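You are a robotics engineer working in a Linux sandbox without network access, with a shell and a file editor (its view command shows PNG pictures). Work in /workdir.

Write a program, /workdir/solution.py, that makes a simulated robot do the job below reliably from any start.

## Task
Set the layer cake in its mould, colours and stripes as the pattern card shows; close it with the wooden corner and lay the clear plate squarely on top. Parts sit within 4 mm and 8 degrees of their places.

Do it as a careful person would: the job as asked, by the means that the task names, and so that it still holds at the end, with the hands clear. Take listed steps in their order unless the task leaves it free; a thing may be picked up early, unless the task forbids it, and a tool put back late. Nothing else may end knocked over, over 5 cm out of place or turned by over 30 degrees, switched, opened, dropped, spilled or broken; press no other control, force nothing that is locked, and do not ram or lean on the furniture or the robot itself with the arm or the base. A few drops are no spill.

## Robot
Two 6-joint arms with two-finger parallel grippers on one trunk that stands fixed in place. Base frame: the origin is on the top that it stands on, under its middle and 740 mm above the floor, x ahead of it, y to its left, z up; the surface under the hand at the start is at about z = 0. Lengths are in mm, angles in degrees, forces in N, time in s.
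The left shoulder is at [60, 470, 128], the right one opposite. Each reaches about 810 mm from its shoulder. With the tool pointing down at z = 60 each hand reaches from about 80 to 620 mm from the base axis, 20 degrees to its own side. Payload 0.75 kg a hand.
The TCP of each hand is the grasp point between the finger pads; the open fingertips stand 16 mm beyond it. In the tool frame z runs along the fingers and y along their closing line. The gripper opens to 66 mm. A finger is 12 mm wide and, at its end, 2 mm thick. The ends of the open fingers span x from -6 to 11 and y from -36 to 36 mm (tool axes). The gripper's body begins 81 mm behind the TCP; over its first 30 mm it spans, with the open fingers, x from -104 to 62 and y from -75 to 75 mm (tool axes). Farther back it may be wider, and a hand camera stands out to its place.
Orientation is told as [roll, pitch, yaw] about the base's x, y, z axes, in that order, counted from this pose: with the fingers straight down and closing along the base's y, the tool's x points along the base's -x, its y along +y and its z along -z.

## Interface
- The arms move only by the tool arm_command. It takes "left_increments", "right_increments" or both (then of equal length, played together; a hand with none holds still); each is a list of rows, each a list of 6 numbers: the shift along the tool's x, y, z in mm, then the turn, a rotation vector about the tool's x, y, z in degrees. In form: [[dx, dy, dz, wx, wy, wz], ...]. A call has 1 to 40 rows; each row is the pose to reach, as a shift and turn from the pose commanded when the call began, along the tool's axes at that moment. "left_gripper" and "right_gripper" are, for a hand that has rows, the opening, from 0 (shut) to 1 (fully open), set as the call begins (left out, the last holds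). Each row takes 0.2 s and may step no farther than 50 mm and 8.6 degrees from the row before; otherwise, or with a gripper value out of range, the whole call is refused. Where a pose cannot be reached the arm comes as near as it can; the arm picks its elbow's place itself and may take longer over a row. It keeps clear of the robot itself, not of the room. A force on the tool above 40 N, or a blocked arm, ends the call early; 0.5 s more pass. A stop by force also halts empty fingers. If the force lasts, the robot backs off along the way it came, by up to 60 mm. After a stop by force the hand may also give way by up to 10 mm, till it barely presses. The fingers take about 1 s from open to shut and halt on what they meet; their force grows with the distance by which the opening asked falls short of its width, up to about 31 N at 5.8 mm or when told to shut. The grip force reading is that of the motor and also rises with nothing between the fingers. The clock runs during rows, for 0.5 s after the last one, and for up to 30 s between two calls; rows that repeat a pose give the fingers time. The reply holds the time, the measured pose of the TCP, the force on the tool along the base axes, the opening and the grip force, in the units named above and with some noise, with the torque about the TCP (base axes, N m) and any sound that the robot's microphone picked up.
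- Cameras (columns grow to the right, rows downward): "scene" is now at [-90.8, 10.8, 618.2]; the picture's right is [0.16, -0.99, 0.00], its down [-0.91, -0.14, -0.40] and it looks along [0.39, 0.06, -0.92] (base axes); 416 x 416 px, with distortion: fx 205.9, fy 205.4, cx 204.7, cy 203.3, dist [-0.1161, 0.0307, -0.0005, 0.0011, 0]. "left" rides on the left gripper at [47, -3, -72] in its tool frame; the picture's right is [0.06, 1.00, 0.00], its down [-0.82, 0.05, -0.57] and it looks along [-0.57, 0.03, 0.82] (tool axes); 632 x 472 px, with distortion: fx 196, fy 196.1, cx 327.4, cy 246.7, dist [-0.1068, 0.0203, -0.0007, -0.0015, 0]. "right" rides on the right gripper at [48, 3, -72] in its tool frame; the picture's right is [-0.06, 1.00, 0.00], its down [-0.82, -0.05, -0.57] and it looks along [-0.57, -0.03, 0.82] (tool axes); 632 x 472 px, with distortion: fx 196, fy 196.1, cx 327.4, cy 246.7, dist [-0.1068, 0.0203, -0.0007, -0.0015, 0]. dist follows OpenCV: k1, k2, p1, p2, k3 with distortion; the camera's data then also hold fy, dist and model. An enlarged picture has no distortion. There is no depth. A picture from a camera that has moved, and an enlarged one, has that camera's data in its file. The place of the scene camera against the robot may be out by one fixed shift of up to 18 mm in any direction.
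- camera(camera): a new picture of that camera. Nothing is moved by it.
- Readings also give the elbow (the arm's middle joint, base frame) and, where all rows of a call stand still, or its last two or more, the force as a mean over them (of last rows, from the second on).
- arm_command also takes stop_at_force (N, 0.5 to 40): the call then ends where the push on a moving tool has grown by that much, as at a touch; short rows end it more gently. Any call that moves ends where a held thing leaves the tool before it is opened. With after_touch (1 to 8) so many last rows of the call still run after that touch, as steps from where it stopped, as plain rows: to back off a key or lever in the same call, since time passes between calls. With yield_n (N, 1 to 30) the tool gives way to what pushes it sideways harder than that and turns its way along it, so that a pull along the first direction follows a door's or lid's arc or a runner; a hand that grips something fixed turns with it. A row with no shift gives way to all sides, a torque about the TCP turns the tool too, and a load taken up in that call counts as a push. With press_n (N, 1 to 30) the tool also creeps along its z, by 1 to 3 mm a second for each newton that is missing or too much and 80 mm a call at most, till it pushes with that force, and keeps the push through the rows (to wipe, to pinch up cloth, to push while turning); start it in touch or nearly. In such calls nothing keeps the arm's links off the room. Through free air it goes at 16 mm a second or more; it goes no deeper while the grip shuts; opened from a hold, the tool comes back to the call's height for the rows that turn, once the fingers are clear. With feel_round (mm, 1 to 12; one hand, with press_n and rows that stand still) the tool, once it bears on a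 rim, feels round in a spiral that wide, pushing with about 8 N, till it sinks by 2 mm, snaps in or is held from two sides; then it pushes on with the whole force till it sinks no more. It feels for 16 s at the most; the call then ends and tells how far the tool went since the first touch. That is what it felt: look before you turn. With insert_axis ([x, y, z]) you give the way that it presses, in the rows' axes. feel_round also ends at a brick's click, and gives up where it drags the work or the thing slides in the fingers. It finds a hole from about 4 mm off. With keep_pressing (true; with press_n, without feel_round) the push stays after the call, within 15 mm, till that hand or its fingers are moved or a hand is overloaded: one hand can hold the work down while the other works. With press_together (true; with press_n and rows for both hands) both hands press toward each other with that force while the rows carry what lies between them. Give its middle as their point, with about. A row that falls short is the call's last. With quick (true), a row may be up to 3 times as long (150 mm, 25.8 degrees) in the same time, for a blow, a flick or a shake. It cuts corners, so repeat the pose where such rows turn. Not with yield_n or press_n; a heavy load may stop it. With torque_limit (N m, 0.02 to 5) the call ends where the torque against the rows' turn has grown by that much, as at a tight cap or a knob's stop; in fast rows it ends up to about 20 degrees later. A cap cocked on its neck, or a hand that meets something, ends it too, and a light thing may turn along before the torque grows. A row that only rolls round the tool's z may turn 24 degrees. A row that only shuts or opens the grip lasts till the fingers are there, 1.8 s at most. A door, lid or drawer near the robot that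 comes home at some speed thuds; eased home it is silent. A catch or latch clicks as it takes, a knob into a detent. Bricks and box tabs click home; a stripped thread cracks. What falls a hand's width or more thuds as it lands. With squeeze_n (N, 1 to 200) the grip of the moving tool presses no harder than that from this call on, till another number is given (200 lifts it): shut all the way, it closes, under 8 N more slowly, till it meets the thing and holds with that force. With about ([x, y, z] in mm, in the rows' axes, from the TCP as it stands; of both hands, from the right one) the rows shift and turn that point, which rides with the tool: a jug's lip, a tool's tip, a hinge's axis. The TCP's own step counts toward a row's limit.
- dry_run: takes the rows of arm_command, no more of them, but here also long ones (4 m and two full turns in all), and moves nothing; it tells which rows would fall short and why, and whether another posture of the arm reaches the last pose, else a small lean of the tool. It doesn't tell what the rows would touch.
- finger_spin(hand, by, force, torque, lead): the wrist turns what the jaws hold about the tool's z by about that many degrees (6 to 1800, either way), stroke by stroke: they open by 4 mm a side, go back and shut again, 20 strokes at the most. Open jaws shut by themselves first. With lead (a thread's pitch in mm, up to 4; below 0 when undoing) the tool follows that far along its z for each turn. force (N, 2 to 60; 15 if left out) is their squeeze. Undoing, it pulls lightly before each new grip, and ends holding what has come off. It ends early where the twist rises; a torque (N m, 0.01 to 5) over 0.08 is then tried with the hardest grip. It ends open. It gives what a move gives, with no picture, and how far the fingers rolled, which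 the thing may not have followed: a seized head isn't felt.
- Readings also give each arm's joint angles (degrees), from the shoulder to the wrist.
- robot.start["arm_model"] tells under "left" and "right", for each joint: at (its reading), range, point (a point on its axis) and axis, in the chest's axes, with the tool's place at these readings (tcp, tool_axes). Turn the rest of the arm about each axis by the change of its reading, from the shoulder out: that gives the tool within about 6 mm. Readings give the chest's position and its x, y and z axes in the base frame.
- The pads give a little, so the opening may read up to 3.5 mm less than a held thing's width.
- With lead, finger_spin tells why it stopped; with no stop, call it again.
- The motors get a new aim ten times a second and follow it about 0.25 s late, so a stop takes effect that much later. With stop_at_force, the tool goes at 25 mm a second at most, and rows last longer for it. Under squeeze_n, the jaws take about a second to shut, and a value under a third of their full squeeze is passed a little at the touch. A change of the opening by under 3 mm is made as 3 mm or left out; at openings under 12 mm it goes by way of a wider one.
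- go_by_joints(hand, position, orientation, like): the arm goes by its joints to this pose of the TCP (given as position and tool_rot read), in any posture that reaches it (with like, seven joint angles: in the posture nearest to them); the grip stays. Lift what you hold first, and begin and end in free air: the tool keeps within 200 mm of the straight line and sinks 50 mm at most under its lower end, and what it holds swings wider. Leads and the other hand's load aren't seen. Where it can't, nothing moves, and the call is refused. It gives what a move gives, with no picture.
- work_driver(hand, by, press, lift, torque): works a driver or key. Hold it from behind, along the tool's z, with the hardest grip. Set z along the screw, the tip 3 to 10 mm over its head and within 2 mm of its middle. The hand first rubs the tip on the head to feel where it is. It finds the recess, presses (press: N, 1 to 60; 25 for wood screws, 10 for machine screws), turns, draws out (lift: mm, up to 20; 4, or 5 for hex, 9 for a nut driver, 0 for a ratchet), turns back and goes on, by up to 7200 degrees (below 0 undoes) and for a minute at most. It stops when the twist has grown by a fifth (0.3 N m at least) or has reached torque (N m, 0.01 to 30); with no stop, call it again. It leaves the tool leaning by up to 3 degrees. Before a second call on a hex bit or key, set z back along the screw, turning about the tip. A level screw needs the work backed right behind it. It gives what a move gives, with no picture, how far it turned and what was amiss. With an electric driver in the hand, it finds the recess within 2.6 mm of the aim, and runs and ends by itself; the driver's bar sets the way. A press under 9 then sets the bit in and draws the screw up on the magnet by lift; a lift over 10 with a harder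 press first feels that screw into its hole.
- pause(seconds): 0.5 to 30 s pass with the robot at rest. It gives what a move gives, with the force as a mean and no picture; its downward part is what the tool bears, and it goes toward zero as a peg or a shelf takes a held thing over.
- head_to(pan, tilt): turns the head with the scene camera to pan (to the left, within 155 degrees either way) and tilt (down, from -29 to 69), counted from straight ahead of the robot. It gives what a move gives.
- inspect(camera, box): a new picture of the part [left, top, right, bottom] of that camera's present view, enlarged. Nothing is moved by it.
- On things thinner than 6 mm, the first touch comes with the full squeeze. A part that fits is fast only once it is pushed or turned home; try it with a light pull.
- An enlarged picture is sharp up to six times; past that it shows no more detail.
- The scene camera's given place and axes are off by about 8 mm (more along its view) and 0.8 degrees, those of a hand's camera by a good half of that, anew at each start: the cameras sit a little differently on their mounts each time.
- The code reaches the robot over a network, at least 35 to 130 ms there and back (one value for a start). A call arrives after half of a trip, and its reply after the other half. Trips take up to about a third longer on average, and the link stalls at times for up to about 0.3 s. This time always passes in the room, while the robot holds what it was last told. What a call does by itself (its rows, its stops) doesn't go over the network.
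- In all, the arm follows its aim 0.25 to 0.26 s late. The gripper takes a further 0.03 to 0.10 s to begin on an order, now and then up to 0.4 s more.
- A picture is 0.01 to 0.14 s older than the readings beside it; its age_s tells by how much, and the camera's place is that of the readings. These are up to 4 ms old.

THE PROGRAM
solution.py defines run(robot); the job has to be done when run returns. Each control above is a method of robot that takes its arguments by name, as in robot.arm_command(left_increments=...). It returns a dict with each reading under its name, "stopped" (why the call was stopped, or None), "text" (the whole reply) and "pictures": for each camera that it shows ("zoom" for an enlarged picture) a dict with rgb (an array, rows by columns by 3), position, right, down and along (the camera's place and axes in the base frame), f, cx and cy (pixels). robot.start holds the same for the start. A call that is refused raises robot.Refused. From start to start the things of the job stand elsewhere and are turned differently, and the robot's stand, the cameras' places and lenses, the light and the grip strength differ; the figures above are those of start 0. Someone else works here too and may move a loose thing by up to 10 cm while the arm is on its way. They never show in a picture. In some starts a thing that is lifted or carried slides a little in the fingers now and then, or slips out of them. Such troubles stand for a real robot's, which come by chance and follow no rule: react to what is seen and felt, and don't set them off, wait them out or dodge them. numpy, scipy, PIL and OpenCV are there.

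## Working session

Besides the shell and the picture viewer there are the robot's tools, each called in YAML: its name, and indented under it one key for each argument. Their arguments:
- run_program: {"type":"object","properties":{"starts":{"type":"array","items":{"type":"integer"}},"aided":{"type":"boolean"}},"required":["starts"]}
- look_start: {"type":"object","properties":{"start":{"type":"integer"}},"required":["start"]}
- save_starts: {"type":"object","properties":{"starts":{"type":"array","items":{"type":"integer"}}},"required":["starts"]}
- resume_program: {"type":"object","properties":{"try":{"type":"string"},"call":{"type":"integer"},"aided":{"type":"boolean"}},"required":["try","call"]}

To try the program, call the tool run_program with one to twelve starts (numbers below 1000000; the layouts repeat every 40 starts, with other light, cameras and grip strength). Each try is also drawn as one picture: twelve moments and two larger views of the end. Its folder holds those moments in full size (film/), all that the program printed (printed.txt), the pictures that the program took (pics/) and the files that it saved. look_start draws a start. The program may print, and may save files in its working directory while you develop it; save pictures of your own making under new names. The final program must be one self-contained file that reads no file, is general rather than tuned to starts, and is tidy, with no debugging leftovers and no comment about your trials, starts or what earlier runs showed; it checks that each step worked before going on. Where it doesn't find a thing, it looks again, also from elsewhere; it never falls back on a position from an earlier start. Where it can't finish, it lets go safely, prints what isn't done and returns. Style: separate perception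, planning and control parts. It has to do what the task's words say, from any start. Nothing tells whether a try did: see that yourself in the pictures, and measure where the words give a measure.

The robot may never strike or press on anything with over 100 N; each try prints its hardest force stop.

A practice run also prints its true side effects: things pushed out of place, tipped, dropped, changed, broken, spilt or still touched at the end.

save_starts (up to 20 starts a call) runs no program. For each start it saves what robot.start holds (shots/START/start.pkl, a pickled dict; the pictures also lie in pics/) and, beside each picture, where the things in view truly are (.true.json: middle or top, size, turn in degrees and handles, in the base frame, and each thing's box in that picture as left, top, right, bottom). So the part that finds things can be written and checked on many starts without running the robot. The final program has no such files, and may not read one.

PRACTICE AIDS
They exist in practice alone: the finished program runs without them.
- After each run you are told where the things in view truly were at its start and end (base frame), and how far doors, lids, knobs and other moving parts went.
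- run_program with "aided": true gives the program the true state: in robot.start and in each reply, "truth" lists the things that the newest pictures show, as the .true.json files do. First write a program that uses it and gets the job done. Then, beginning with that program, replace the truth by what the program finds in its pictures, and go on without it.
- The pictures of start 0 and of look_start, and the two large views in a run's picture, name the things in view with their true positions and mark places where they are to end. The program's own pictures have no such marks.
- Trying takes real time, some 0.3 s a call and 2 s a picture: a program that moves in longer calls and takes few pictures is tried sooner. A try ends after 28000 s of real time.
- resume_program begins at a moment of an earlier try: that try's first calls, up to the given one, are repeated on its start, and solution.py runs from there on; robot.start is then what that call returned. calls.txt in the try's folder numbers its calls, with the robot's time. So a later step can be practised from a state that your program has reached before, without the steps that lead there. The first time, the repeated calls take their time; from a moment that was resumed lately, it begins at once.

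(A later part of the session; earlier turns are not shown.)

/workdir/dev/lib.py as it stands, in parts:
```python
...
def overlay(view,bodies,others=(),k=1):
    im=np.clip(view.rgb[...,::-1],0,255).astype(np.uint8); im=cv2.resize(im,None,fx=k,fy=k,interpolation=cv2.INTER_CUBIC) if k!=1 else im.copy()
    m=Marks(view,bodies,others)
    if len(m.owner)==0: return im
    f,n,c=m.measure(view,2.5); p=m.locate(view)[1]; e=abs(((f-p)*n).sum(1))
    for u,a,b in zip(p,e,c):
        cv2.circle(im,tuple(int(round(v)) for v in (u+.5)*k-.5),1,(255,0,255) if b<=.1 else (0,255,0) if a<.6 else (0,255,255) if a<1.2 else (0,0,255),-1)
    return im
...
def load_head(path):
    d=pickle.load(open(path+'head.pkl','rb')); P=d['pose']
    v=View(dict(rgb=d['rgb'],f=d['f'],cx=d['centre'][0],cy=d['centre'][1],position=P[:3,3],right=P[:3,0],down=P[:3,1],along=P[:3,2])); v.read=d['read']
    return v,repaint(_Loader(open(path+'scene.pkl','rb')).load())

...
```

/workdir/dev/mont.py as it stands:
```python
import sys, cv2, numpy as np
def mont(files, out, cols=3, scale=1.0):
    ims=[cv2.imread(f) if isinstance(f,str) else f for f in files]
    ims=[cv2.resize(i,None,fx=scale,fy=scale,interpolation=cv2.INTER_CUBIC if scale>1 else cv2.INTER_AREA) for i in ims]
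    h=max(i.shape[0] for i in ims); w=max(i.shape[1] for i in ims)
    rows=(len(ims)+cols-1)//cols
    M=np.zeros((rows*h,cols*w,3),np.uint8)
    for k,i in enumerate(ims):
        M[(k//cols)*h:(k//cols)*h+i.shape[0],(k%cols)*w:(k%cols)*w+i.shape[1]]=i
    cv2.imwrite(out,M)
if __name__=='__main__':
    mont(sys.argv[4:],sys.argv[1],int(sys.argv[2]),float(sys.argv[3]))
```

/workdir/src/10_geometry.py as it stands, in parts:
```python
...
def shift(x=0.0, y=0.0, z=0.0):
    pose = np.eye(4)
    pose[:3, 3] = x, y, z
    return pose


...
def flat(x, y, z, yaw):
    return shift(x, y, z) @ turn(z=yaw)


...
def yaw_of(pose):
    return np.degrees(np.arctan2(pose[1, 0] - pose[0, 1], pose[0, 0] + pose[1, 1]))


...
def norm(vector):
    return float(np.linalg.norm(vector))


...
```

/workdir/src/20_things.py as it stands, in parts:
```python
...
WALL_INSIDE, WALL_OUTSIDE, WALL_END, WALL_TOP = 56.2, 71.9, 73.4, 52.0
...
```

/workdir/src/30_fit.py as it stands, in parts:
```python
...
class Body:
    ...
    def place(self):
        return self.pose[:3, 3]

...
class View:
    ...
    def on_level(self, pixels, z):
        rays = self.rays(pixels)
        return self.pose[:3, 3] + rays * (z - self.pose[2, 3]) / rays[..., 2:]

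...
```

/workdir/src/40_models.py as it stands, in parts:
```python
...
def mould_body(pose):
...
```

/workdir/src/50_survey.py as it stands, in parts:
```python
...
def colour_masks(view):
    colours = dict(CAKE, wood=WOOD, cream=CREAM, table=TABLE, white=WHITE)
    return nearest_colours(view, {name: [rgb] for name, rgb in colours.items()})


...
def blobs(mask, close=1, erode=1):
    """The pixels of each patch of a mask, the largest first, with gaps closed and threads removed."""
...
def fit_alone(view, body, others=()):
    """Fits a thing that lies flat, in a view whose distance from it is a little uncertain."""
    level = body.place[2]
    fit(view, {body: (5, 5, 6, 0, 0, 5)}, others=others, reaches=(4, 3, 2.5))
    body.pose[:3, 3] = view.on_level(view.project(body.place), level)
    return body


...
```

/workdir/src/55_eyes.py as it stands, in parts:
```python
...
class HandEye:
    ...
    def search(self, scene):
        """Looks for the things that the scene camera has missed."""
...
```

run_program:
  starts: [24,25,26,27]

```text
start 24: the program ran to its end; ended at 631 s after 926 calls; force stops 0; side effects: none; picture: runs/024_start24/film.png
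truly, at the start (base frame, mm): cake mould middle [185.0, 32.0, 26.0], turned -93.0 degrees; striped cake block middle [274.0, 360.0, 27.0], turned 18.0 degrees; striped cake block middle [267.0, -337.0, 27.0], turned -91.0 degrees; striped cake block middle [364.0, 250.0, 27.0], turned -80.0 degrees; striped cake block middle [261.0, 422.0, 27.0], turned 21.0 degrees; striped cake block middle [351.0, 312.0, 27.0], turned -75.0 degrees; striped cake block middle [215.0, -205.0, 27.0], turned -100.0 degrees; striped cake block middle [299.0, 237.0, 27.0], turned 15.0 degrees; striped cake block middle [281.0, -212.0, 27.0], turned 3.0 degrees; striped cake block middle [287.0, -149.0, 27.0], turned -102.0 degrees; striped cake block middle [201.0, -330.0, 27.0], turned -102.0 degrees; striped cake block middle [222.0, -142.0, 27.0], turned -9.0 degrees; striped cake block middle [274.0, -274.0, 27.0], turned -97.0 degrees; striped cake block middle [339.0, 373.0, 27.0], turned -71.0 degrees; striped cake block middle [287.0, 298.0, 27.0], turned -70.0 degrees; striped cake block middle [326.0, 435.0, 27.0], turned -74.0 degrees
truly, at the end (base frame, mm): cake mould middle [185.0, 32.0, 26.0], turned -93.0 degrees; striped cake block middle [274.0, 360.0, 27.0], turned 18.0 degrees; striped cake block middle [260.0, -141.0, 48.0], turned -113.0 degrees; striped cake block middle [364.0, 250.0, 27.0], turned -80.0 degrees; striped cake block middle [261.0, 422.0, 27.0], turned 21.0 degrees; striped cake block middle [351.0, 312.0, 27.0], turned -75.0 degrees; striped cake block middle [215.0, -205.0, 27.0], turned -100.0 degrees; striped cake block middle [299.0, 237.0, 27.0], turned 15.0 degrees; striped cake block middle [281.0, -212.0, 27.0], turned 3.0 degrees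; striped cake block middle [296.0, -149.0, 27.0], turned -107.0 degrees; striped cake block middle [201.0, -330.0, 27.0], turned -102.0 degrees; striped cake block middle [221.0, -142.0, 27.0], turned -9.0 degrees; striped cake block middle [274.0, -274.0, 27.0], turned -97.0 degrees; striped cake block middle [339.0, 373.0, 27.0], turned -71.0 degrees; striped cake block middle [287.0, 298.0, 27.0], turned -70.0 degrees; striped cake block middle [326.0, 435.0, 27.0], turned -74.0 degrees
Looking again, as the mould can't be found.
Looking again, as the mould can't be found.
Looking again, as the mould can't be found.
Looking again, as the mould can't be found.
Looking again, as the mould can't be found.
Looking again, as the mould can't be found.
Looking again, as the mould can't be found.
Looking again, as the mould can't be found.
Looking again, as the mould can't be found.
Looking again, as the mould can't be found.
Looking again, as the mould can't be found.
Looking again, as the mould can't be found.
Looking again, as the mould can't be found.
Looking again, as the mould can't be found.
Looking again, as the mould can't be found.
Looking again, as the mould can't be found.
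Looking again, as the mould can't be found.
Looking again, as the mould can't be found.
Looking again, as the mould can't be found.
Looking again, as the mould can't be found.
Looking again, as the mould can't be found.
Looking again, as the mould can't be found.
Looking again, as the mould can't be found.
Looking again, as the mould can't be found.
Looking again, as the mould can't be found.
Looking again, as the mould can't be found.
Looking again, as the mould can't be found.
Looking again, as the mould can't be found.
Looking again, as the mould can't be found.
Looking again, as the mould can't be found.
Looking again, as the mould can't be found.
Looking again, as the mould can't be found.
Looking again, as the mould can't be found.
Looking again, as injected drop.
Looking again, as the green block isn't where it was.
Looking again, as the green block isn't where it was.
Looking again, as the green block isn't where it was.
Looking again, as the green block isn't where it was.
Looking again, as the green block isn't where it was.
Looking again, as the green block isn't where it was.
Looking again, as the green block isn't where it was.
Looking again, as the green block isn't where it was.
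Looking again, as the green block isn't where it was.
Looking again, as the green block isn't where it was.
Looking again, as the green block isn't where it was.
Looking again, as the green block isn't where it was.
Looking again, as the green block isn't where it was.
Looking again, as the green block isn't where it was.
Looking again, as the green block isn't where it was.
Looking again, as the green block isn't where it was.
Not done: 15 blocks aren't in the mould; the wooden corner isn't on; the plate isn't on top.

start 25: the program ran to its end; ended at 244 s after 216 calls; force stops 0; side effects: lapis block1 is still touched; picture: runs/024_start25/film.png
truly, at the start (base frame, mm): cake mould middle [260.0, 76.0, 26.0], turned -92.0 degrees; striped cake block middle [256.0, 399.0, 27.0], turned -7.0 degrees; striped cake block middle [266.0, -323.0, 27.0], turned -87.0 degrees; striped cake block middle [291.0, 261.0, 27.0], turned -105.0 degrees; striped cake block middle [270.0, 460.0, 27.0], turned -4.0 degrees; striped cake block middle [306.0, 322.0, 27.0], turned -100.0 degrees; striped cake block middle [206.0, -195.0, 27.0], turned -96.0 degrees; striped cake block middle [227.0, 276.0, 27.0], turned -10.0 degrees; striped cake block middle [271.0, -198.0, 27.0], turned 7.0 degrees; striped cake block middle [274.0, -135.0, 27.0], turned -99.0 degrees; striped cake block middle [200.0, -321.0, 27.0], turned -98.0 degrees; striped cake block middle [208.0, -132.0, 27.0], turned -6.0 degrees; striped cake block middle [269.0, -260.0, 27.0], turned -93.0 degrees; striped cake block middle [320.0, 383.0, 27.0], turned -96.0 degrees; striped cake block middle [241.0, 337.0, 27.0], turned -95.0 degrees; striped cake block middle [335.0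, 445.0, 27.0], turned -99.0 degrees
truly, at the end (base frame, mm): cake mould middle [260.0, 76.0, 26.0], turned -92.0 degrees; striped cake block middle [256.0, 399.0, 27.0], turned -7.0 degrees; striped cake block middle [129.0, 430.0, 119.0], turned -168.0 degrees; striped cake block middle [291.0, 261.0, 27.0], turned -105.0 degrees; striped cake block middle [302.0, 115.0, 46.0], turned 89.0 degrees; striped cake block middle [306.0, 322.0, 27.0], turned -100.0 degrees; striped cake block middle [205.0, -195.0, 27.0], turned -96.0 degrees; striped cake block middle [227.0, 276.0, 27.0], turned -10.0 degrees; striped cake block middle [271.0, -198.0, 27.0], turned 7.0 degrees; striped cake block middle [274.0, -135.0, 27.0], turned -99.0 degrees; striped cake block middle [200.0, -321.0, 27.0], turned -98.0 degrees; striped cake block middle [208.0, -132.0, 27.0], turned -6.0 degrees; striped cake block middle [269.0, -260.0, 27.0], turned -93.0 degrees; striped cake block middle [320.0, 383.0, 27.0], turned -96.0 degrees; striped cake block middle [241.0, 337.0, 27.0], turned -95.0 degrees; striped cake block middle [335.0, 445.0, 27.0], turned -99.0 degrees
e of the left arm was refused: row 3 steps farther than a row can; nothing moved.
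Looking again, as a move of the left arm was refused: row 3 steps farther than a row can; nothing moved.
Looking again, as a move of the left arm was refused: row 3 steps farther than a row can; nothing moved.
Looking again, as a move of the left arm was refused: row 3 steps farther than a row can; nothing moved.
Looking again, as a move of the left arm was refused: row 3 steps farther than a row can; nothing moved.
Looking again, as a move of the left arm was refused: row 3 steps farther than a row can; nothing moved.
Looking again, as a move of the left arm was refused: row 3 steps farther than a row can; nothing moved.
Looking again, as a move of the left arm was refused: row 3 steps farther than a row can; nothing moved.
Looking again, as a move of the left arm was refused: row 3 steps farther than a row can; nothing moved.
Looking again, as a move of the left arm was refused: row 3 steps farther than a row can; nothing moved.
Looking again, as a move of the left arm was refused: row 3 steps farther than a row can; nothing moved.
Looking again, as a move of the left arm was refused: row 3 steps farther than a row can; nothing moved.
Looking again, as a move of the left arm was refused: row 3 steps farther than a row can; nothing moved.
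Looking again, as a move of the left arm was refused: row 3 steps farther than a row can; nothing moved.
Looking again, as a move of the left arm was refused: row 3 steps farther than a row can; nothing moved.
Looking again, as a move of the left arm was refused: row 3 steps farther than a row can; nothing moved.
Looking again, as a move of the left arm was refused: row 3 steps farther than a row can; nothing moved.
Looking again, as a move of the left arm was refused: row 3 steps farther than a row can; nothing moved.
Looking again, as a move of the left arm was refused: row 3 steps farther than a row can; nothing moved.
Looking again, as a move of the left arm was refused: row 3 steps farther than a row can; nothing moved.
Looking again, as a move of the left arm was refused: row 3 steps farther than a row can; nothing moved.
Looking again, as a move of the left arm was refused: row 3 steps farther than a row can; nothing moved.
The left hand stays where it is, as the left arm was stopped: left hand out of reach, approached as far as the arm can.
Not done: 15 blocks aren't in the mould; the wooden corner isn't on; the plate isn't on top.

start 26: the program ran to its end; ended at 189 s after 183 calls; force stops 0; side effects: lapis block8 is still touched; picture: runs/024_start26/film.png
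truly, at the start (base frame, mm): cake mould middle [232.0, -6.0, 26.0], turned -98.0 degrees; striped cake block middle [296.0, 305.0, 27.0], turned 9.0 degrees; striped cake block middle [267.0, -358.0, 27.0], turned -81.0 degrees; striped cake block middle [369.0, 183.0, 27.0], turned -89.0 degrees; striped cake block middle [292.0, 368.0, 27.0], turned 13.0 degrees; striped cake block middle [366.0, 246.0, 27.0], turned -83.0 degrees; striped cake block middle [194.0, -236.0, 27.0], turned -90.0 degrees; striped cake block middle [303.0, 179.0, 27.0], turned 7.0 degrees; striped cake block middle [259.0, -232.0, 27.0], turned 13.0 degrees; striped cake block middle [256.0, -169.0, 27.0], turned -93.0 degrees; striped cake block middle [201.0, -362.0, 27.0], turned -93.0 degrees; striped cake block middle [190.0, -173.0, 27.0], turned 0.0 degrees; striped cake block middle [263.0, -295.0, 27.0], turned -87.0 degrees; striped cake block middle [362.0, 309.0, 27.0], turned -79.0 degrees; striped cake block middle [300.0, 242.0, 27.0], turned -78.0 degrees; striped cake block middle [358.0, 371.0, 27.0], turned -82.0 degrees
truly, at the end (base frame, mm): cake mould middle [232.0, -6.0, 26.0], turned -98.0 degrees; striped cake block middle [296.0, 305.0, 27.0], turned 9.0 degrees; striped cake block middle [267.0, -358.0, 27.0], turned -81.0 degrees; striped cake block middle [369.0, 183.0, 27.0], turned -89.0 degrees; striped cake block middle [292.0, 368.0, 27.0], turned 13.0 degrees; striped cake block middle [366.0, 246.0, 27.0], turned -83.0 degrees; striped cake block middle [194.0, -236.0, 27.0], turned -90.0 degrees; striped cake block middle [303.0, 179.0, 27.0], turned 7.0 degrees; striped cake block middle [259.0, -232.0, 27.0], turned 13.0 degrees;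 striped cake block middle [145.0, -469.0, 100.0], turned -176.0 degrees; striped cake block middle [201.0, -362.0, 27.0], turned -93.0 degrees; striped cake block middle [190.0, -173.0, 27.0], turned 0.0 degrees; striped cake block middle [263.0, -295.0, 27.0], turned -87.0 degrees; striped cake block middle [279.0, 30.0, 46.0], turned -98.0 degrees; striped cake block middle [300.0, 242.0, 27.0], turned -78.0 degrees; striped cake block middle [358.0, 371.0, 27.0], turned -82.0 degrees
fused: row 2 steps farther than a row can; nothing moved.
Looking again, as a move of the right arm was refused: row 2 steps farther than a row can; nothing moved.
Looking again, as a move of the right arm was refused: row 2 steps farther than a row can; nothing moved.
Looking again, as a move of the right arm was refused: row 2 steps farther than a row can; nothing moved.
Looking again, as a move of the right arm was refused: row 2 steps farther than a row can; nothing moved.
Looking again, as a move of the right arm was refused: row 2 steps farther than a row can; nothing moved.
Looking again, as a move of the right arm was refused: row 2 steps farther than a row can; nothing moved.
Looking again, as a move of the right arm was refused: row 2 steps farther than a row can; nothing moved.
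Looking again, as a move of the right arm was refused: row 2 steps farther than a row can; nothing moved.
Looking again, as a move of the right arm was refused: row 2 steps farther than a row can; nothing moved.
Looking again, as a move of the right arm was refused: row 2 steps farther than a row can; nothing moved.
Looking again, as a move of the right arm was refused: row 2 steps farther than a row can; nothing moved.
Looking again, as a move of the right arm was refused: row 2 steps farther than a row can; nothing moved.
Looking again, as a move of the right arm was refused: row 2 steps farther than a row can; nothing moved.
Looking again, as a move of the right arm was refused: row 2 steps farther than a row can; nothing moved.
Looking again, as a move of the right arm was refused: row 2 steps farther than a row can; nothing moved.
Looking again, as a move of the right arm was refused: row 2 steps farther than a row can; nothing moved.
Looking again, as a move of the right arm was refused: row 2 steps farther than a row can; nothing moved.
Looking again, as a move of the right arm was refused: row 2 steps farther than a row can; nothing moved.
Looking again, as a move of the right arm was refused: row 2 steps farther than a row can; nothing moved.
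Looking again, as a move of the right arm was refused: row 2 steps farther than a row can; nothing moved.
Looking again, as a move of the right arm was refused: row 2 steps farther than a row can; nothing moved.
The right hand stays where it is, as the right arm was stopped: right hand out of reach, approached as far as the arm can.
Not done: 15 blocks aren't in the mould; the wooden corner isn't on; the plate isn't on top.

start 27: the program ran to its end; ended at 481 s after 344 calls; force stops 0; side effects: none; picture: runs/024_start27/film.png
truly, at the start (base frame, mm): cake mould middle [257.0, 50.0, 26.0], turned -81.0 degrees; striped cake block middle [284.0, 383.0, 27.0], turned -1.0 degrees; striped cake block middle [287.0, -342.0, 27.0], turned -89.0 degrees; striped cake block middle [333.0, 250.0, 27.0], turned -99.0 degrees; striped cake block middle [292.0, 446.0, 27.0], turned 2.0 degrees; striped cake block middle [341.0, 312.0, 27.0], turned -94.0 degrees; striped cake block middle [232.0, -212.0, 27.0], turned -98.0 degrees; striped cake block middle [268.0, 258.0, 27.0], turned -4.0 degrees; striped cake block middle [298.0, -217.0, 27.0], turned 4.0 degrees; striped cake block middle [303.0, -154.0, 27.0], turned -101.0 degrees; striped cake block middle [222.0, -337.0, 27.0], turned -101.0 degrees; striped cake block middle [237.0, -149.0, 27.0], turned -8.0 degrees; striped cake block middle [293.0, -280.0, 27.0], turned -95.0 degrees; striped cake block middle [349.0, 375.0, 27.0], turned -90.0 degrees; striped cake block middle [276.0, 321.0, 27.0], turned -89.0 degrees; striped cake block middle [357.0, 437.0, 27.0], turned -93.0 degrees
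truly, at the end (base frame, mm): cake mould middle [257.0, 50.0, 26.0], turned -81.0 degrees; striped cake block middle [292.0, 97.0, 46.0], turned 100.0 degrees; striped cake block middle [287.0, -342.0, 27.0], turned -89.0 degrees; striped cake block middle [299.0, 43.0, 46.0], turned -80.0 degrees; striped cake block middle [292.0, 446.0, 27.0], turned 2.0 degrees; striped cake block middle [358.0, 384.0, 27.0], turned 0.0 degrees; striped cake block middle [232.0, -212.0, 27.0], turned -98.0 degrees; striped cake block middle [268.0, 258.0, 27.0], turned -4.0 degrees; striped cake block middle [276.0, 380.0, 27.0], turned -179.0 degrees; striped cake block middle [303.0, -154.0, 27.0], turned -101.0 degrees; striped cake block middle [222.0, -337.0, 27.0], turned -101.0 degrees; striped cake block middle [237.0, -149.0, 27.0], turned -8.0 degrees; striped cake block middle [293.0, -280.0, 27.0], turned -95.0 degrees; striped cake block middle [305.0, 15.0, 46.0], turned 10.0 degrees; striped cake block middle [276.0, 321.0, 27.0], turned -89.0 degrees; striped cake block middle [296.0, 70.0, 46.0], turned 10.0 degrees
f the left arm was refused: row 6 steps farther than a row can; nothing moved.
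Looking again, as a move of the left arm was refused: row 6 steps farther than a row can; nothing moved.
Looking again, as a move of the left arm was refused: row 6 steps farther than a row can; nothing moved.
Looking again, as a move of the left arm was refused: row 6 steps farther than a row can; nothing moved.
Looking again, as a move of the left arm was refused: row 6 steps farther than a row can; nothing moved.
Looking again, as a move of the left arm was refused: row 6 steps farther than a row can; nothing moved.
Looking again, as a move of the left arm was refused: row 6 steps farther than a row can; nothing moved.
Looking again, as a move of the left arm was refused: row 6 steps farther than a row can; nothing moved.
Looking again, as a move of the left arm was refused: row 6 steps farther than a row can; nothing moved.
Looking again, as a move of the left arm was refused: row 6 steps farther than a row can; nothing moved.
Looking again, as a move of the left arm was refused: row 6 steps farther than a row can; nothing moved.
Looking again, as a move of the left arm was refused: row 6 steps farther than a row can; nothing moved.
Looking again, as a move of the left arm was refused: row 6 steps farther than a row can; nothing moved.
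Looking again, as a move of the left arm was refused: row 6 steps farther than a row can; nothing moved.
Looking again, as a move of the left arm was refused: row 6 steps farther than a row can; nothing moved.
Looking again, as a move of the left arm was refused: row 6 steps farther than a row can; nothing moved.
Looking again, as a move of the left arm was refused: row 6 steps farther than a row can; nothing moved.
Looking again, as a move of the left arm was refused: row 6 steps farther than a row can; nothing moved.
Looking again, as a move of the left arm was refused: row 6 steps farther than a row can; nothing moved.
Looking again, as a move of the left arm was refused: row 6 steps farther than a row can; nothing moved.
Looking again, as a move of the left arm was refused: row 6 steps farther than a row can; nothing moved.
Looking again, as a move of the left arm was refused: row 6 steps farther than a row can; nothing moved.
The left hand stays where it is, as a move of the left arm was refused: row 6 steps farther than a row can; nothing moved.
Not done: 12 blocks aren't in the mould; the wooden corner isn't on; the plate isn't on top.
```

```bash
cd /workdir && for s in 25 26 27; do echo == $s; grep -vE "refused|hold ok|^ *[0-9.]+ +look|settle|grip" runs/024_start$s/log.txt | cut -c1-230 | head -32; done
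```

```text
== 25
  15.8    rim [-5.5   0.87]
  15.8 SURVEY 3 0 mould (array([248.2,  71.1,   0. ]), np.float64(-1.9)) loose 16 min match 0.95 t=5.4 []
  15.8 STATE ('lay_block', (0, 0)) 15
  15.8 PLAN (0, 0) left purple [260. 457.   7.] pickyaw -4 (90, 0.0, 0) 45.0 0.3 t=0.4
  65.3   SET purple block 1 [41.53 41.25 25.9 ] lean 0.4 yaw 0.6 m=0.98/117
  65.3 STATE ('lay_block', (0, 1)) 51
  65.3 PLAN (0, 1) right green [ 253. -328.    7.] pickyaw 3 (270, 0.0, 14) 45.0 3.6 t=0.7
  97.0 INJECT (0, 1) 0.99 [285.36  76.93  84.65] in mould [36.98  7.04 84.65]
  99.3 TROUBLE injected drop
 113.2    rim [-5.5   0.87]
 113.2    rim [17.5   0.04]
 113.2 SURVEY 17 0 mould (array([247.7,  71. ,  -0. ]), np.float64(-1.9)) loose 15 min match 0.95 t=1.9 [('green', array([283.,  55.,  40.]), 90, 1.0)]
 113.2 STATE ('rescue',) 74
 122.0 MAKEOUT 18 1 green block [283.  55.  40.] -> [282.8  54.7  39.6] lean 90 m=1.00 t=1.2
 122.0 RELAY left green block [283.  55.  40.] lean 90 tip yaw 0 tilt 0 52.0 42.4 t=0.3
 131.7 STATE ('put_down',) 84
 151.3    rim [-6.    0.87]
 151.3 SURVEY 24 0 mould (array([247.7,  71. ,   0. ]), np.float64(-1.9)) loose 15 min match 0.92 t=2.2 [('green', array([260., 466.,  21.]), 90, 0.92)]
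 151.3 STATE ('rescue',) 102
 155.7 MAKEOUT 25 1 green block [260. 466.  21.] -> [260.3 465.8  20.5] lean 90 m=0.96 t=0.7
 155.7 RELAY left green block [260. 466.  21.] lean 90 tip yaw -90 tilt 45 45.0 21.0 t=0.2
 172.9 STATE ('put_down',) 112
 185.7 KEY left hand out of reach, approached as far as the arm can row 3 (row 3: the arm would meet the robot's body; short by 8.0 mm and 5.0 degrees)
 185.7 TROUBLE the left arm was stopped: left hand out of reach, approached as far as the arm can
 241.3 STATE ('put_down',) 167
 243.8 KEY left hand out of reach, approached as far as the arm can row 9 (row 9: the arm would meet the robot's body; short by 4.0 mm and 2.0 degrees)
 243.8 TROUBLE the left arm was stopped: left hand out of reach, approached as far as the arm can
 243.8    cake (  0.1, -0.1,  0.6)
 243.8 left fingers [ 2.45 -0.97 16.87] learnt [-0.01  0.12 -0.01 -0.01  0.06 -0.05  0.01  0.01 -0.1  -0.03 -0.05 -0.02]
 243.8 right fingers [ 3.42  3.02 11.61] learnt [ 0.02  0.03  0.02  0.    0.03  0.04  0.02  0.01 -0.03 -0.02 -0.04 -0.01]
== 26
  17.4    rim [-5.5   0.82]
  17.4 SURVEY 3 0 mould (array([225.4, -20.9,   0. ]), np.float64(-7.9)) loose 16 min match 0.79 t=5.8 []
  17.4 STATE ('lay_block', (0, 0)) 15
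  17.4 PLAN (0, 0) left purple [352. 293.   7.] pickyaw 11 (0, 0.0, -8) 45.0 0.7 t=0.3
  60.4   SET purple block 1 [42.35 42.38 25.93] lean 0.2 yaw -0.1 m=1.00/107
  60.4 STATE ('lay_block', (0, 1)) 47
  60.4 PLAN (0, 1) right green [ 251. -184.    7.] pickyaw -2 (90, 0.0, 0) 45.0 0.3 t=0.3
  86.2 INJECT (0, 1) 0.4 [ 256.34 -121.32   84.47] in mould [ 44.43 -95.23  84.47]
  87.4 TROUBLE injected drop
  96.7    rim [-5.5   0.81]
  96.7 SURVEY 17 0 mould (array([225.3, -20.9,   0. ]), np.float64(-7.9)) loose 15 min match 0.79 t=2.1 [('green', array([ 273., -155.,   14.]), 90, 1.0)]
  96.7 STATE ('rescue',) 67
 104.8 MAKEOUT 18 1 green block [ 273. -155.   14.] -> [ 269.2 -152.6   20.6] lean 90 m=1.00 t=0.8
 104.8 RELAY right green block [ 269. -153.   21.] lean 90 tip yaw 91 tilt 38 45.0 20.7 t=0.2
 120.1 STATE ('put_down',) 77
 130.2 KEY right hand out of reach, approached as far as the arm can row 2 (row 2: the arm would meet the robot's body; short by 6.0 mm and 0.0 degrees)
 130.2 KEY the right upper arm leant on something, up to 7 N 
 130.2 TROUBLE the right arm was stopped: right hand out of reach, approached as far as the arm can
 186.6 STATE ('put_down',) 132
 189.2 KEY right hand out of reach, approached as far as the arm can row 2 (row 2: the arm would meet the robot's body; short by 4.0 mm and 2.0 degrees)
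 189.2 TROUBLE the right arm was stopped: right hand out of reach, approached as far as the arm can
 189.2    cake (  0.9,  1.0, -0.1)
 189.2 left fingers [-2.29 -1.1  15.36] learnt [ 0.02  0.03 -0.01 -0.    0.14 -0.04 -0.03  0.04 -0.1   0.03 -0.   -0.03]
 189.2 right fingers [ 1.3   5.36 16.98] learnt [-0.06  0.07 -0.07 -0.02  0.09  0.07  0.03  0.06 -0.09 -0.08 -0.04  0.02]
== 27
  16.6    rim [17.5   0.85]
  16.6 SURVEY 3 0 mould (array([265.2,  63.1,   0. ]), np.float64(9.5)) loose 16 min match 0.89 t=5.0 []
  16.6 STATE ('lay_block', (0, 0)) 15
  16.6 PLAN (0, 0) left purple [292. 399.   7.] pickyaw -1 (90, 0.0, 0) 45.0 0.3 t=0.4
  67.5   SET purple block 1 [42.04 41.53 25.56] lean 0.5 yaw 0.4 m=0.98/116
  67.5 STATE ('lay_block', (0, 1)) 54
  67.5 PLAN (0, 1) right green [ 307. -204.    7.] pickyaw -86 (270, 0.0, 20) 45.0 4.9 t=1.0
 100.3 INJECT (0, 1) 0.61 [301.62 -22.01  85.76] in mould [ 21.84 -89.91  85.76]
 102.5 TROUBLE injected drop
 115.7    rim [17.    0.85]
 115.7 SURVEY 17 0 mould (array([264.7,  62.9,   0. ]), np.float64(9.5)) loose 15 min match 0.81 t=2.0 [('green', array([248., -24.,  46.]), 0, 0.81)]
 115.7 STATE ('rescue',) 77
 125.3 MAKEOUT 18 1 green block [248. -24.  46.] -> [260.7 -22.5  39.6] lean 90 m=0.94 t=1.3
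 125.3 RELAY left green block [261. -22.  40.] lean 90 tip yaw -172 tilt 45 45.0 20.4 t=0.4
 150.6 STATE ('put_down',) 90
 178.0    rim [18.5   0.86]
 178.0 SURVEY 24 0 mould (array([264.7,  62.9,   0. ]), np.float64(9.5)) loose 15 min match 0.86 t=2.0 [('green', array([284., 396.,  27.]), 0, 1.0)]
 178.0 STATE ('lay_block', (0, 1)) 109
 178.0 PLAN (0, 1) left green [366. 454.   7.] pickyaw -2 (90, 0.0, 0) 45.0 0.3 t=0.7
 227.1   SET green block 1 [42.36 13.85 25.47] lean 0.4 yaw -0.2 m=0.99/95
 227.1 STATE ('lay_block', (0, 2)) 148
 227.1 PLAN (0, 2) left orange [341. 264.   7.] pickyaw 81 (90, 0.0, 0) 45.0 0.7 t=0.5
 254.5   SET orange block 1 [ 41.07 -13.77  25.67] lean 0.4 yaw -0.5 m=1.00/108
 254.5 STATE ('lay_block', (0, 3)) 172
 254.5 PLAN (0, 3) left purple [357. 390.   7.] pickyaw 0 (90, 0.0, 0) 45.0 0.3 t=0.4
 310.8   SET purple block 1 [ 41.83 -42.35  25.91] lean 0.9 yaw 0.3 m=0.91/98
 310.8 STATE ('lay_block', (1, 0)) 215
 310.8 PLAN (1, 0) left orange [350. 327.   7.] pickyaw 86 (0, 0.0, 0) 45.0 0.5 t=0.4
 327.6 INJECT (1, 0) 0.62 [295.65 178.42  85.53] in mould [ 49.58 108.87  85.53]
 328.9 TROUBLE injected drop
 338.3    rim [17.5   0.86]
 338.3    rim [-36.     0.04]
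```

```bash
cd /workdir && grep -vE "mould can't|mould None" runs/024_start24/log.txt | cut -c1-230 | head -50; ls runs/024_start24/looks | head -5
```

```text
   8.0   grip 60 -> 60.1 0.1
  13.7   grip 60 -> 60.1 0.1
 272.4    rim [5.   0.87]
 272.4 SURVEY 104 2 mould (array([189.9,  40.5,   0. ]), np.float64(-4.0)) loose 16 min match 0.91 t=6.4 []
 272.4 STATE ('lay_block', (0, 0)) 722
 272.4 PLAN (0, 0) right purple [ 209. -260.    7.] pickyaw 1 (270, 0.0, 8) 45.0 1.4 t=0.6
 284.5  look 105 r ok=1 m=1.00/296 tip [ 211.5 -245.4  115. ] corr [ 2.   15.08 -0.69  2.96  1.42 -2.32] t=1.3
 287.1  look 106 r ok=1 m=1.00/549 tip [ 207.  -259.1   62.3] corr [-1.24 -0.12  0.31  0.05 -0.28 -0.02] t=0.3
 288.6  look 107 r ok=1 m=1.00/518 tip [ 209.  -260.    39.2] corr [-0.18 -0.08 -0.03  0.05 -0.05  0.1 ] t=0.2
 289.9    settle 1 [ 0.25 -0.05 -0.74] [ 0.08 -0.21 -0.26]
 292.4   grip 0 -> 24.8 1.8
 301.7  look 108 r ok=1 m=0.94/191 tip [236.1  68.9 116.2] corr [ 5.9  -6.22  1.19 -1.11 -0.03 -0.38] t=0.1
 301.7    hold ok=1 m=0.90/83 change [-1.38 -0.05 -0.71 -0.27  0.04  0.41] gap 23.9 3.1
 303.0  look 109 r ok=1 m=0.93/306 tip [230.2  77.1 100. ] corr [ 0.25  0.03 -0.04 -0.04  0.15 -0.05] t=0.1
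 303.0    hold ok=1 m=0.90/150 change [-0.15 -0.   -0.2   0.07 -0.07  0.06] gap 23.9 3.0
 305.0  look 110 r ok=1 m=0.92/230 tip [230.6  77.5  61. ] corr [-0.36 -0.21 -0.8   0.23 -0.57  0.02] t=0.1
 305.0    hold ok=1 m=0.92/157 change [ 0. -0.  0.  0. -0.  0.] gap 23.9 3.0
 306.1  look 111 r ok=1 m=0.93/220 tip [232.8  79.   58.9] corr [0.07 0.04 0.16 0.01 0.04 0.01] t=0.1
 306.1    hold ok=1 m=0.91/143 change [ 0.  0. -0.  0.  0.  0.] gap 23.9 3.4
 308.2    settle 2 [ 0.02 -0.12  0.62] [-0.17 -0.02 -0.08]
 308.2  look 112 r ok=1 m=0.92/209 tip [234.5  80.5  54.9] corr [ 0.   -0.06  0.03 -0.03 -0.05 -0.02] t=0.1
 308.2    hold ok=1 m=0.91/134 change [ 0.  0. -0.  0.  0.  0.] gap 23.9 3.5
 309.9   grip 31.5 -> 31.1 0.1
 312.2  look 113 r ok=1 m=0.97/425 tip [234.2  79.3 100.6] corr [ 0.06  0.42  0.37 -0.14  0.46  0.07] t=0.1
 312.2   SET purple block 1 [41.69 40.75 25.29] lean 0.9 yaw 0.2 m=0.95/84
 312.2 STATE ('lay_block', (0, 1)) 746
 312.2 PLAN (0, 1) right green [ 266. -330.    7.] pickyaw -2 (270, 0.0, 0) 45.0 0.9 t=0.8
 321.4  look 114 r ok=1 m=1.00/218 tip [ 265.  -331.2  114.3] corr [-0.46 -1.08  0.44  0.05 -0.04  0.04] t=0.1
 322.8  look 115 r ok=1 m=1.00/310 tip [ 265.9 -330.8   60.8] corr [-0.53 -0.42 -0.19  0.12  0.    0.01] t=0.2
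 324.2  look 116 r ok=1 m=0.96/296 tip [ 266.7 -330.3   39.9] corr [ 0.04  0.15 -0.37 -0.07  0.    0.02] t=0.2
 325.4    settle 1 [ 0.2  -0.51 -0.39] [-0.08  0.17 -0.18]
 328.5   grip 0 -> 23.9 3.4
 334.9 INJECT (0, 1) 0.51 [ 245.03 -135.06   87.28] in mould [  67.36 -171.21   87.28]
 337.0 TROUBLE injected drop
 339.7   grip 0 -> 0.0 0.0
 350.9    rim [5.5  0.86]
 350.9 SURVEY 117 0 mould (array([191.9,  39.9,  -0. ]), np.float64(-4.1)) loose 14 min match 0.62 t=1.8 []
 354.1    rim [5.   0.86]
 354.1 SURVEY 118 1 mould (array([193.4,  38.8,  -0. ]), np.float64(-4.1)) loose 14 min match 0.77 t=1.6 []
 357.2    rim [5.5  0.86]
 357.2 SURVEY 119 2 mould (array([190. ,  40.6,   0. ]), np.float64(-4.0)) loose 15 min match 0.73 t=2.4 [('green', array([ 300., -143.,   20.]), 0, 0.74), ('green', array([ 273., -137.,   20.]), 90, 0.73)]
 357.2 STATE ('rescue',) 782
 365.7  look 120 r ok=1 m=0.97/310 tip [ 274.7 -134.6  112.5] corr [ 2.11  1.88  1.2   0.23  0.13 -0.18] t=0.2
 365.7 MAKEOUT 120 1 green block [ 273. -137.   20.] -> [ 266.6 -128.8   20.5] lean 90 m=0.85 t=5.2
 365.7 RELAY right green block [ 267. -129.   21.] lean 90 tip yaw -7 tilt 30 39.0 24.7 t=0.3
 374.4  look 121 r ok=1 m=0.87/476 tip [ 265.4 -135.4  106.3] corr [-0.17  1.18  1.78 -0.31  0.12  0.21] t=4.9
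 380.5  look 122 r ok=1 m=0.70/559 tip [ 264.1 -131.3   47.9] corr [-0.12 -0.24 -0.39  0.09 -0.1  -0.09] t=1.5
 380.5 TROUBLE the green block isn't where it was
 393.4    rim [5.5  0.86]
 393.4 SURVEY 123 0 mould (array([191.9,  39.9,   0. ]), np.float64(-4.1)) loose 15 min match 0.71 t=2.1 [('green', array([ 275., -135.,   27.]), 0, 0.71)]
003head.jpg
003head.pkl
003scene.pkl
004head.jpg
004head.pkl
```

```bash
cd /workdir/dev && cat > t15.py <<'EOF'
from lib import *
v,sc=load_head('/workdir/runs/024_start24/looks/003')
masks=colour_masks(v)
im=np.clip(v.rgb[...,::-1],0,255).astype(np.uint8); b=im.copy(); b[masks['wood']]=(255,0,255)
for patch in blobs(masks["wood"], erode=5):
    points = v.on_level(patch, 42)[:, :2]
    along = points @ np.linalg.eigh(np.cov(points.T))[1][:, 1]
    first, last = points[along.argmin()], points[along.argmax()]
    middle=(first+last)/2
    print(len(patch),first,last,norm(last-first))
    if 150<norm(last-first)<250:
        heading = np.degrees(np.arctan2(*(last - first)[::-1])) + 45
        chord=(WALL_OUTSIDE - WALL_END) / 2
        for half in (0,180):
            g=mould_body(flat(*middle, 0, heading + half) @ shift(-chord, -chord)); p0=g.pose.copy()
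            s,m=search(v,[g],16,np.arange(-12,13,2),cells=8); g.pose=m@g.pose; fit_alone(v,g); print('  ',p0[:2,3],yaw_of(p0),s,g.place,yaw_of(g.pose),g.match,g.seen)
            if abs(yaw_of(g.pose))<30 and g.place[0]>120: o=overlay(v,[g])
cv2.imwrite('../view/b.png',np.hstack([b[250:700,200:800],o[250:700,200:800]]))
EOF
python t15.py
```

```text
4625 [ 125.05 -216.74] [ -13.21 -131.14] 162.61149139298735
   [  55.36 -174.84] -166.7624581737306 0.15953941643238068 [  36.6  -162.42    0.  ] -166.3628986562798 0.1780916005373001 323.76409912109375
   [  56.48 -173.04] 13.23754182626943 0.055268436670303345 [  36.8  -156.55    0.  ] 13.630713152552772 0.09013336151838303 304.5806884765625
4379 [248.75 -34.85] [114.3  109.43] 197.21569319237196
   [180.75  36.56] 177.9811248139043 0.2739657759666443 [185.92  41.44   0.  ] 176.0549197099629 0.3028441369533539 282.331787109375
   [182.3   38.01] -2.0188751860957246 0.4520132541656494 [184.71  36.35   0.  ] -3.983215226587188 0.5802808403968811 189.0640869140625
3296 [ 743.36 -400.33] [397.02 -38.42] 500.9299262315594
888 [ 503.76 -438.28] [ 527.15 -380.56] 62.274018215984974
658 [468.67  98.54] [403.22  77.33] 68.79940953157542
551 [473.75 191.59] [425.44 242.23] 69.98947441706555
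271 [747.58 432.26] [775.94 495.04] 68.88669661535313
233 [558.55  74.16] [537.93 116.09] 46.73120030172751
191 [472.01 246.72] [435.21 219.81] 45.5855544410228
76 [443.44 201.97] [455.08 214.89] 17.392021127262172
76 [577.55 400.85] [560.28 406.39] 18.137360881491432
71 [477.17 217.8 ] [458.45 208.95] 20.712192729292966
60 [759.46 135.7 ] [740.77 126.9 ] 20.66133216050075
60 [815.36  47.91] [795.57  39.73] 21.406988903207463
56 [571.76 384.52] [558.4  372.09] 18.248545835023037
56 [752.42 112.62] [736.16 102.71] 19.040551462748503
55 [722.24 481.4 ] [699.81 469.85] 25.233509486162642
47 [631.47 418.84] [619.2  407.58] 16.64558810596232
47 [633.54 386.82] [619.22 376.74] 17.512851934936872
```

View /workdir/view/b.png

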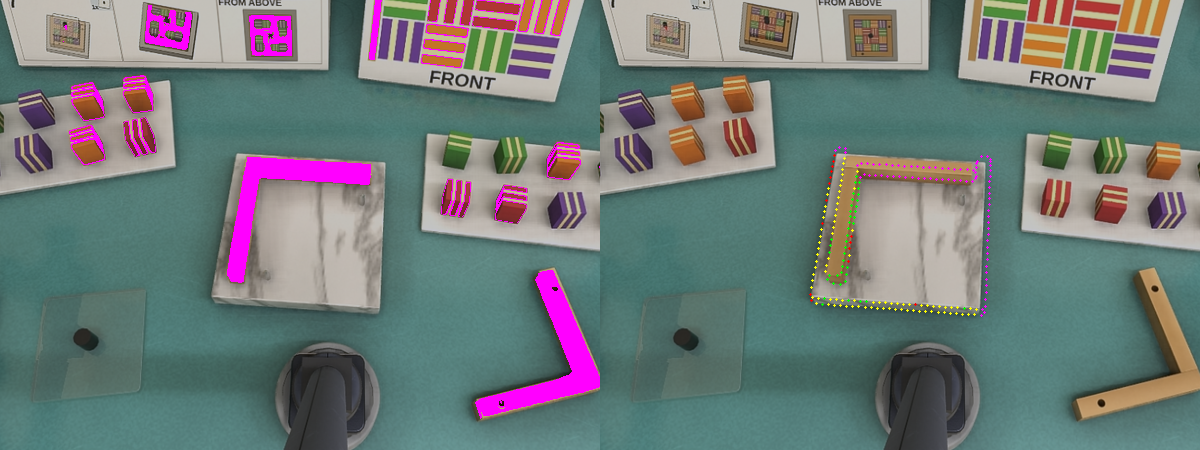

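```bash
cd /workdir/dev && python - <<'EOF'
from lib import *
R='/workdir/runs/024_start24/looks/'
a=cv2.imread(R+'119head.jpg')[250:450,560:900]; a=cv2.resize(a,None,fx=2,fy=2)
ims=[cv2.imread(R+'120h.jpg'),cv2.imread(R+'121.jpg'),cv2.imread(R+'122.jpg'),a]
mont([cv2.resize(i,(632,472)) for i in ims],'../view/b.png',2,1)
EOF
sed -n 1,200p /workdir/runs/024_start27/log.txt | grep -A30 "338.3    rim .-36" | cut -c1-200 | grep -v refused | head -20
```

```text
 338.3    rim [-36.     0.04]
 338.3 SURVEY 57 0 mould (array([264.5,  62.8,   0. ]), np.float64(9.5)) loose 12 min match 0.94 t=2.1 [('orange', array([286., 210.,  20.]), 90, 1.0)]
 338.3 STATE ('rescue',) 234
 345.6  look 58 l ok=1 m=0.87/432 tip [285.8 208.5 110.7] corr [ 0.24 -1.51 -0.15  0.01  0.07 -0.25] t=0.3
 345.6 MAKEOUT 58 1 orange block [286. 210.  20.] -> [288.3 212.2  20.4] lean 90 m=0.86 t=1.0
 345.6 RELAY left orange block [288. 212.  20.] lean 90 tip yaw -97 tilt 30 45.0 23.3 t=0.3
 354.4  look 59 l ok=1 m=0.80/274 tip [285.5 211.  103. ] corr [-1.74 -1.76  0.96  0.22 -0.03  0.01] t=3.8
 359.4  look 60 l ok=1 m=0.64/510 tip [290.  209.2  45.4] corr [ 0.44 -0.46 -0.82 -0.07 -0.05 -0.27] t=1.9
 359.4 TROUBLE the orange block isn't where it was
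 368.9    rim [19.    0.85]
 368.9 SURVEY 61 0 mould (array([264.6,  62.8,   0. ]), np.float64(9.5)) loose 12 min match 0.94 t=2.6 [('orange', array([286., 210.,  21.]), 90, 1.0)]
 368.9 STATE ('rescue',) 248
 376.8  look 62 l ok=1 m=0.87/435 tip [286.7 209.2 111.1] corr [ 0.4  -0.68 -0.13 -0.    0.08 -0.21] t=0.3
 376.8 MAKEOUT 62 1 orange block [286. 210.  21.] -> [288.3 211.2  20.4] lean 90 m=0.85 t=0.9
 376.8 RELAY left orange block [288. 211.  20.] lean 90 tip yaw -97 tilt 30 45.0 23.2 t=0.3
 385.2  look 63 l ok=1 m=0.80/271 tip [286.9 210.8 102.4] corr [-0.79 -0.89  0.37  0.2   0.05 -0.09] t=4.7
 391.4  look 64 l ok=1 m=0.63/501 tip [290.  209.5  44.8] corr [ 0.07 -0.18 -0.75 -0.02  0.05 -0.08] t=2.1
 391.4 TROUBLE the orange block isn't where it was
 401.1    rim [18.5   0.85]
 401.1    rim [-33.5    0.05]
```

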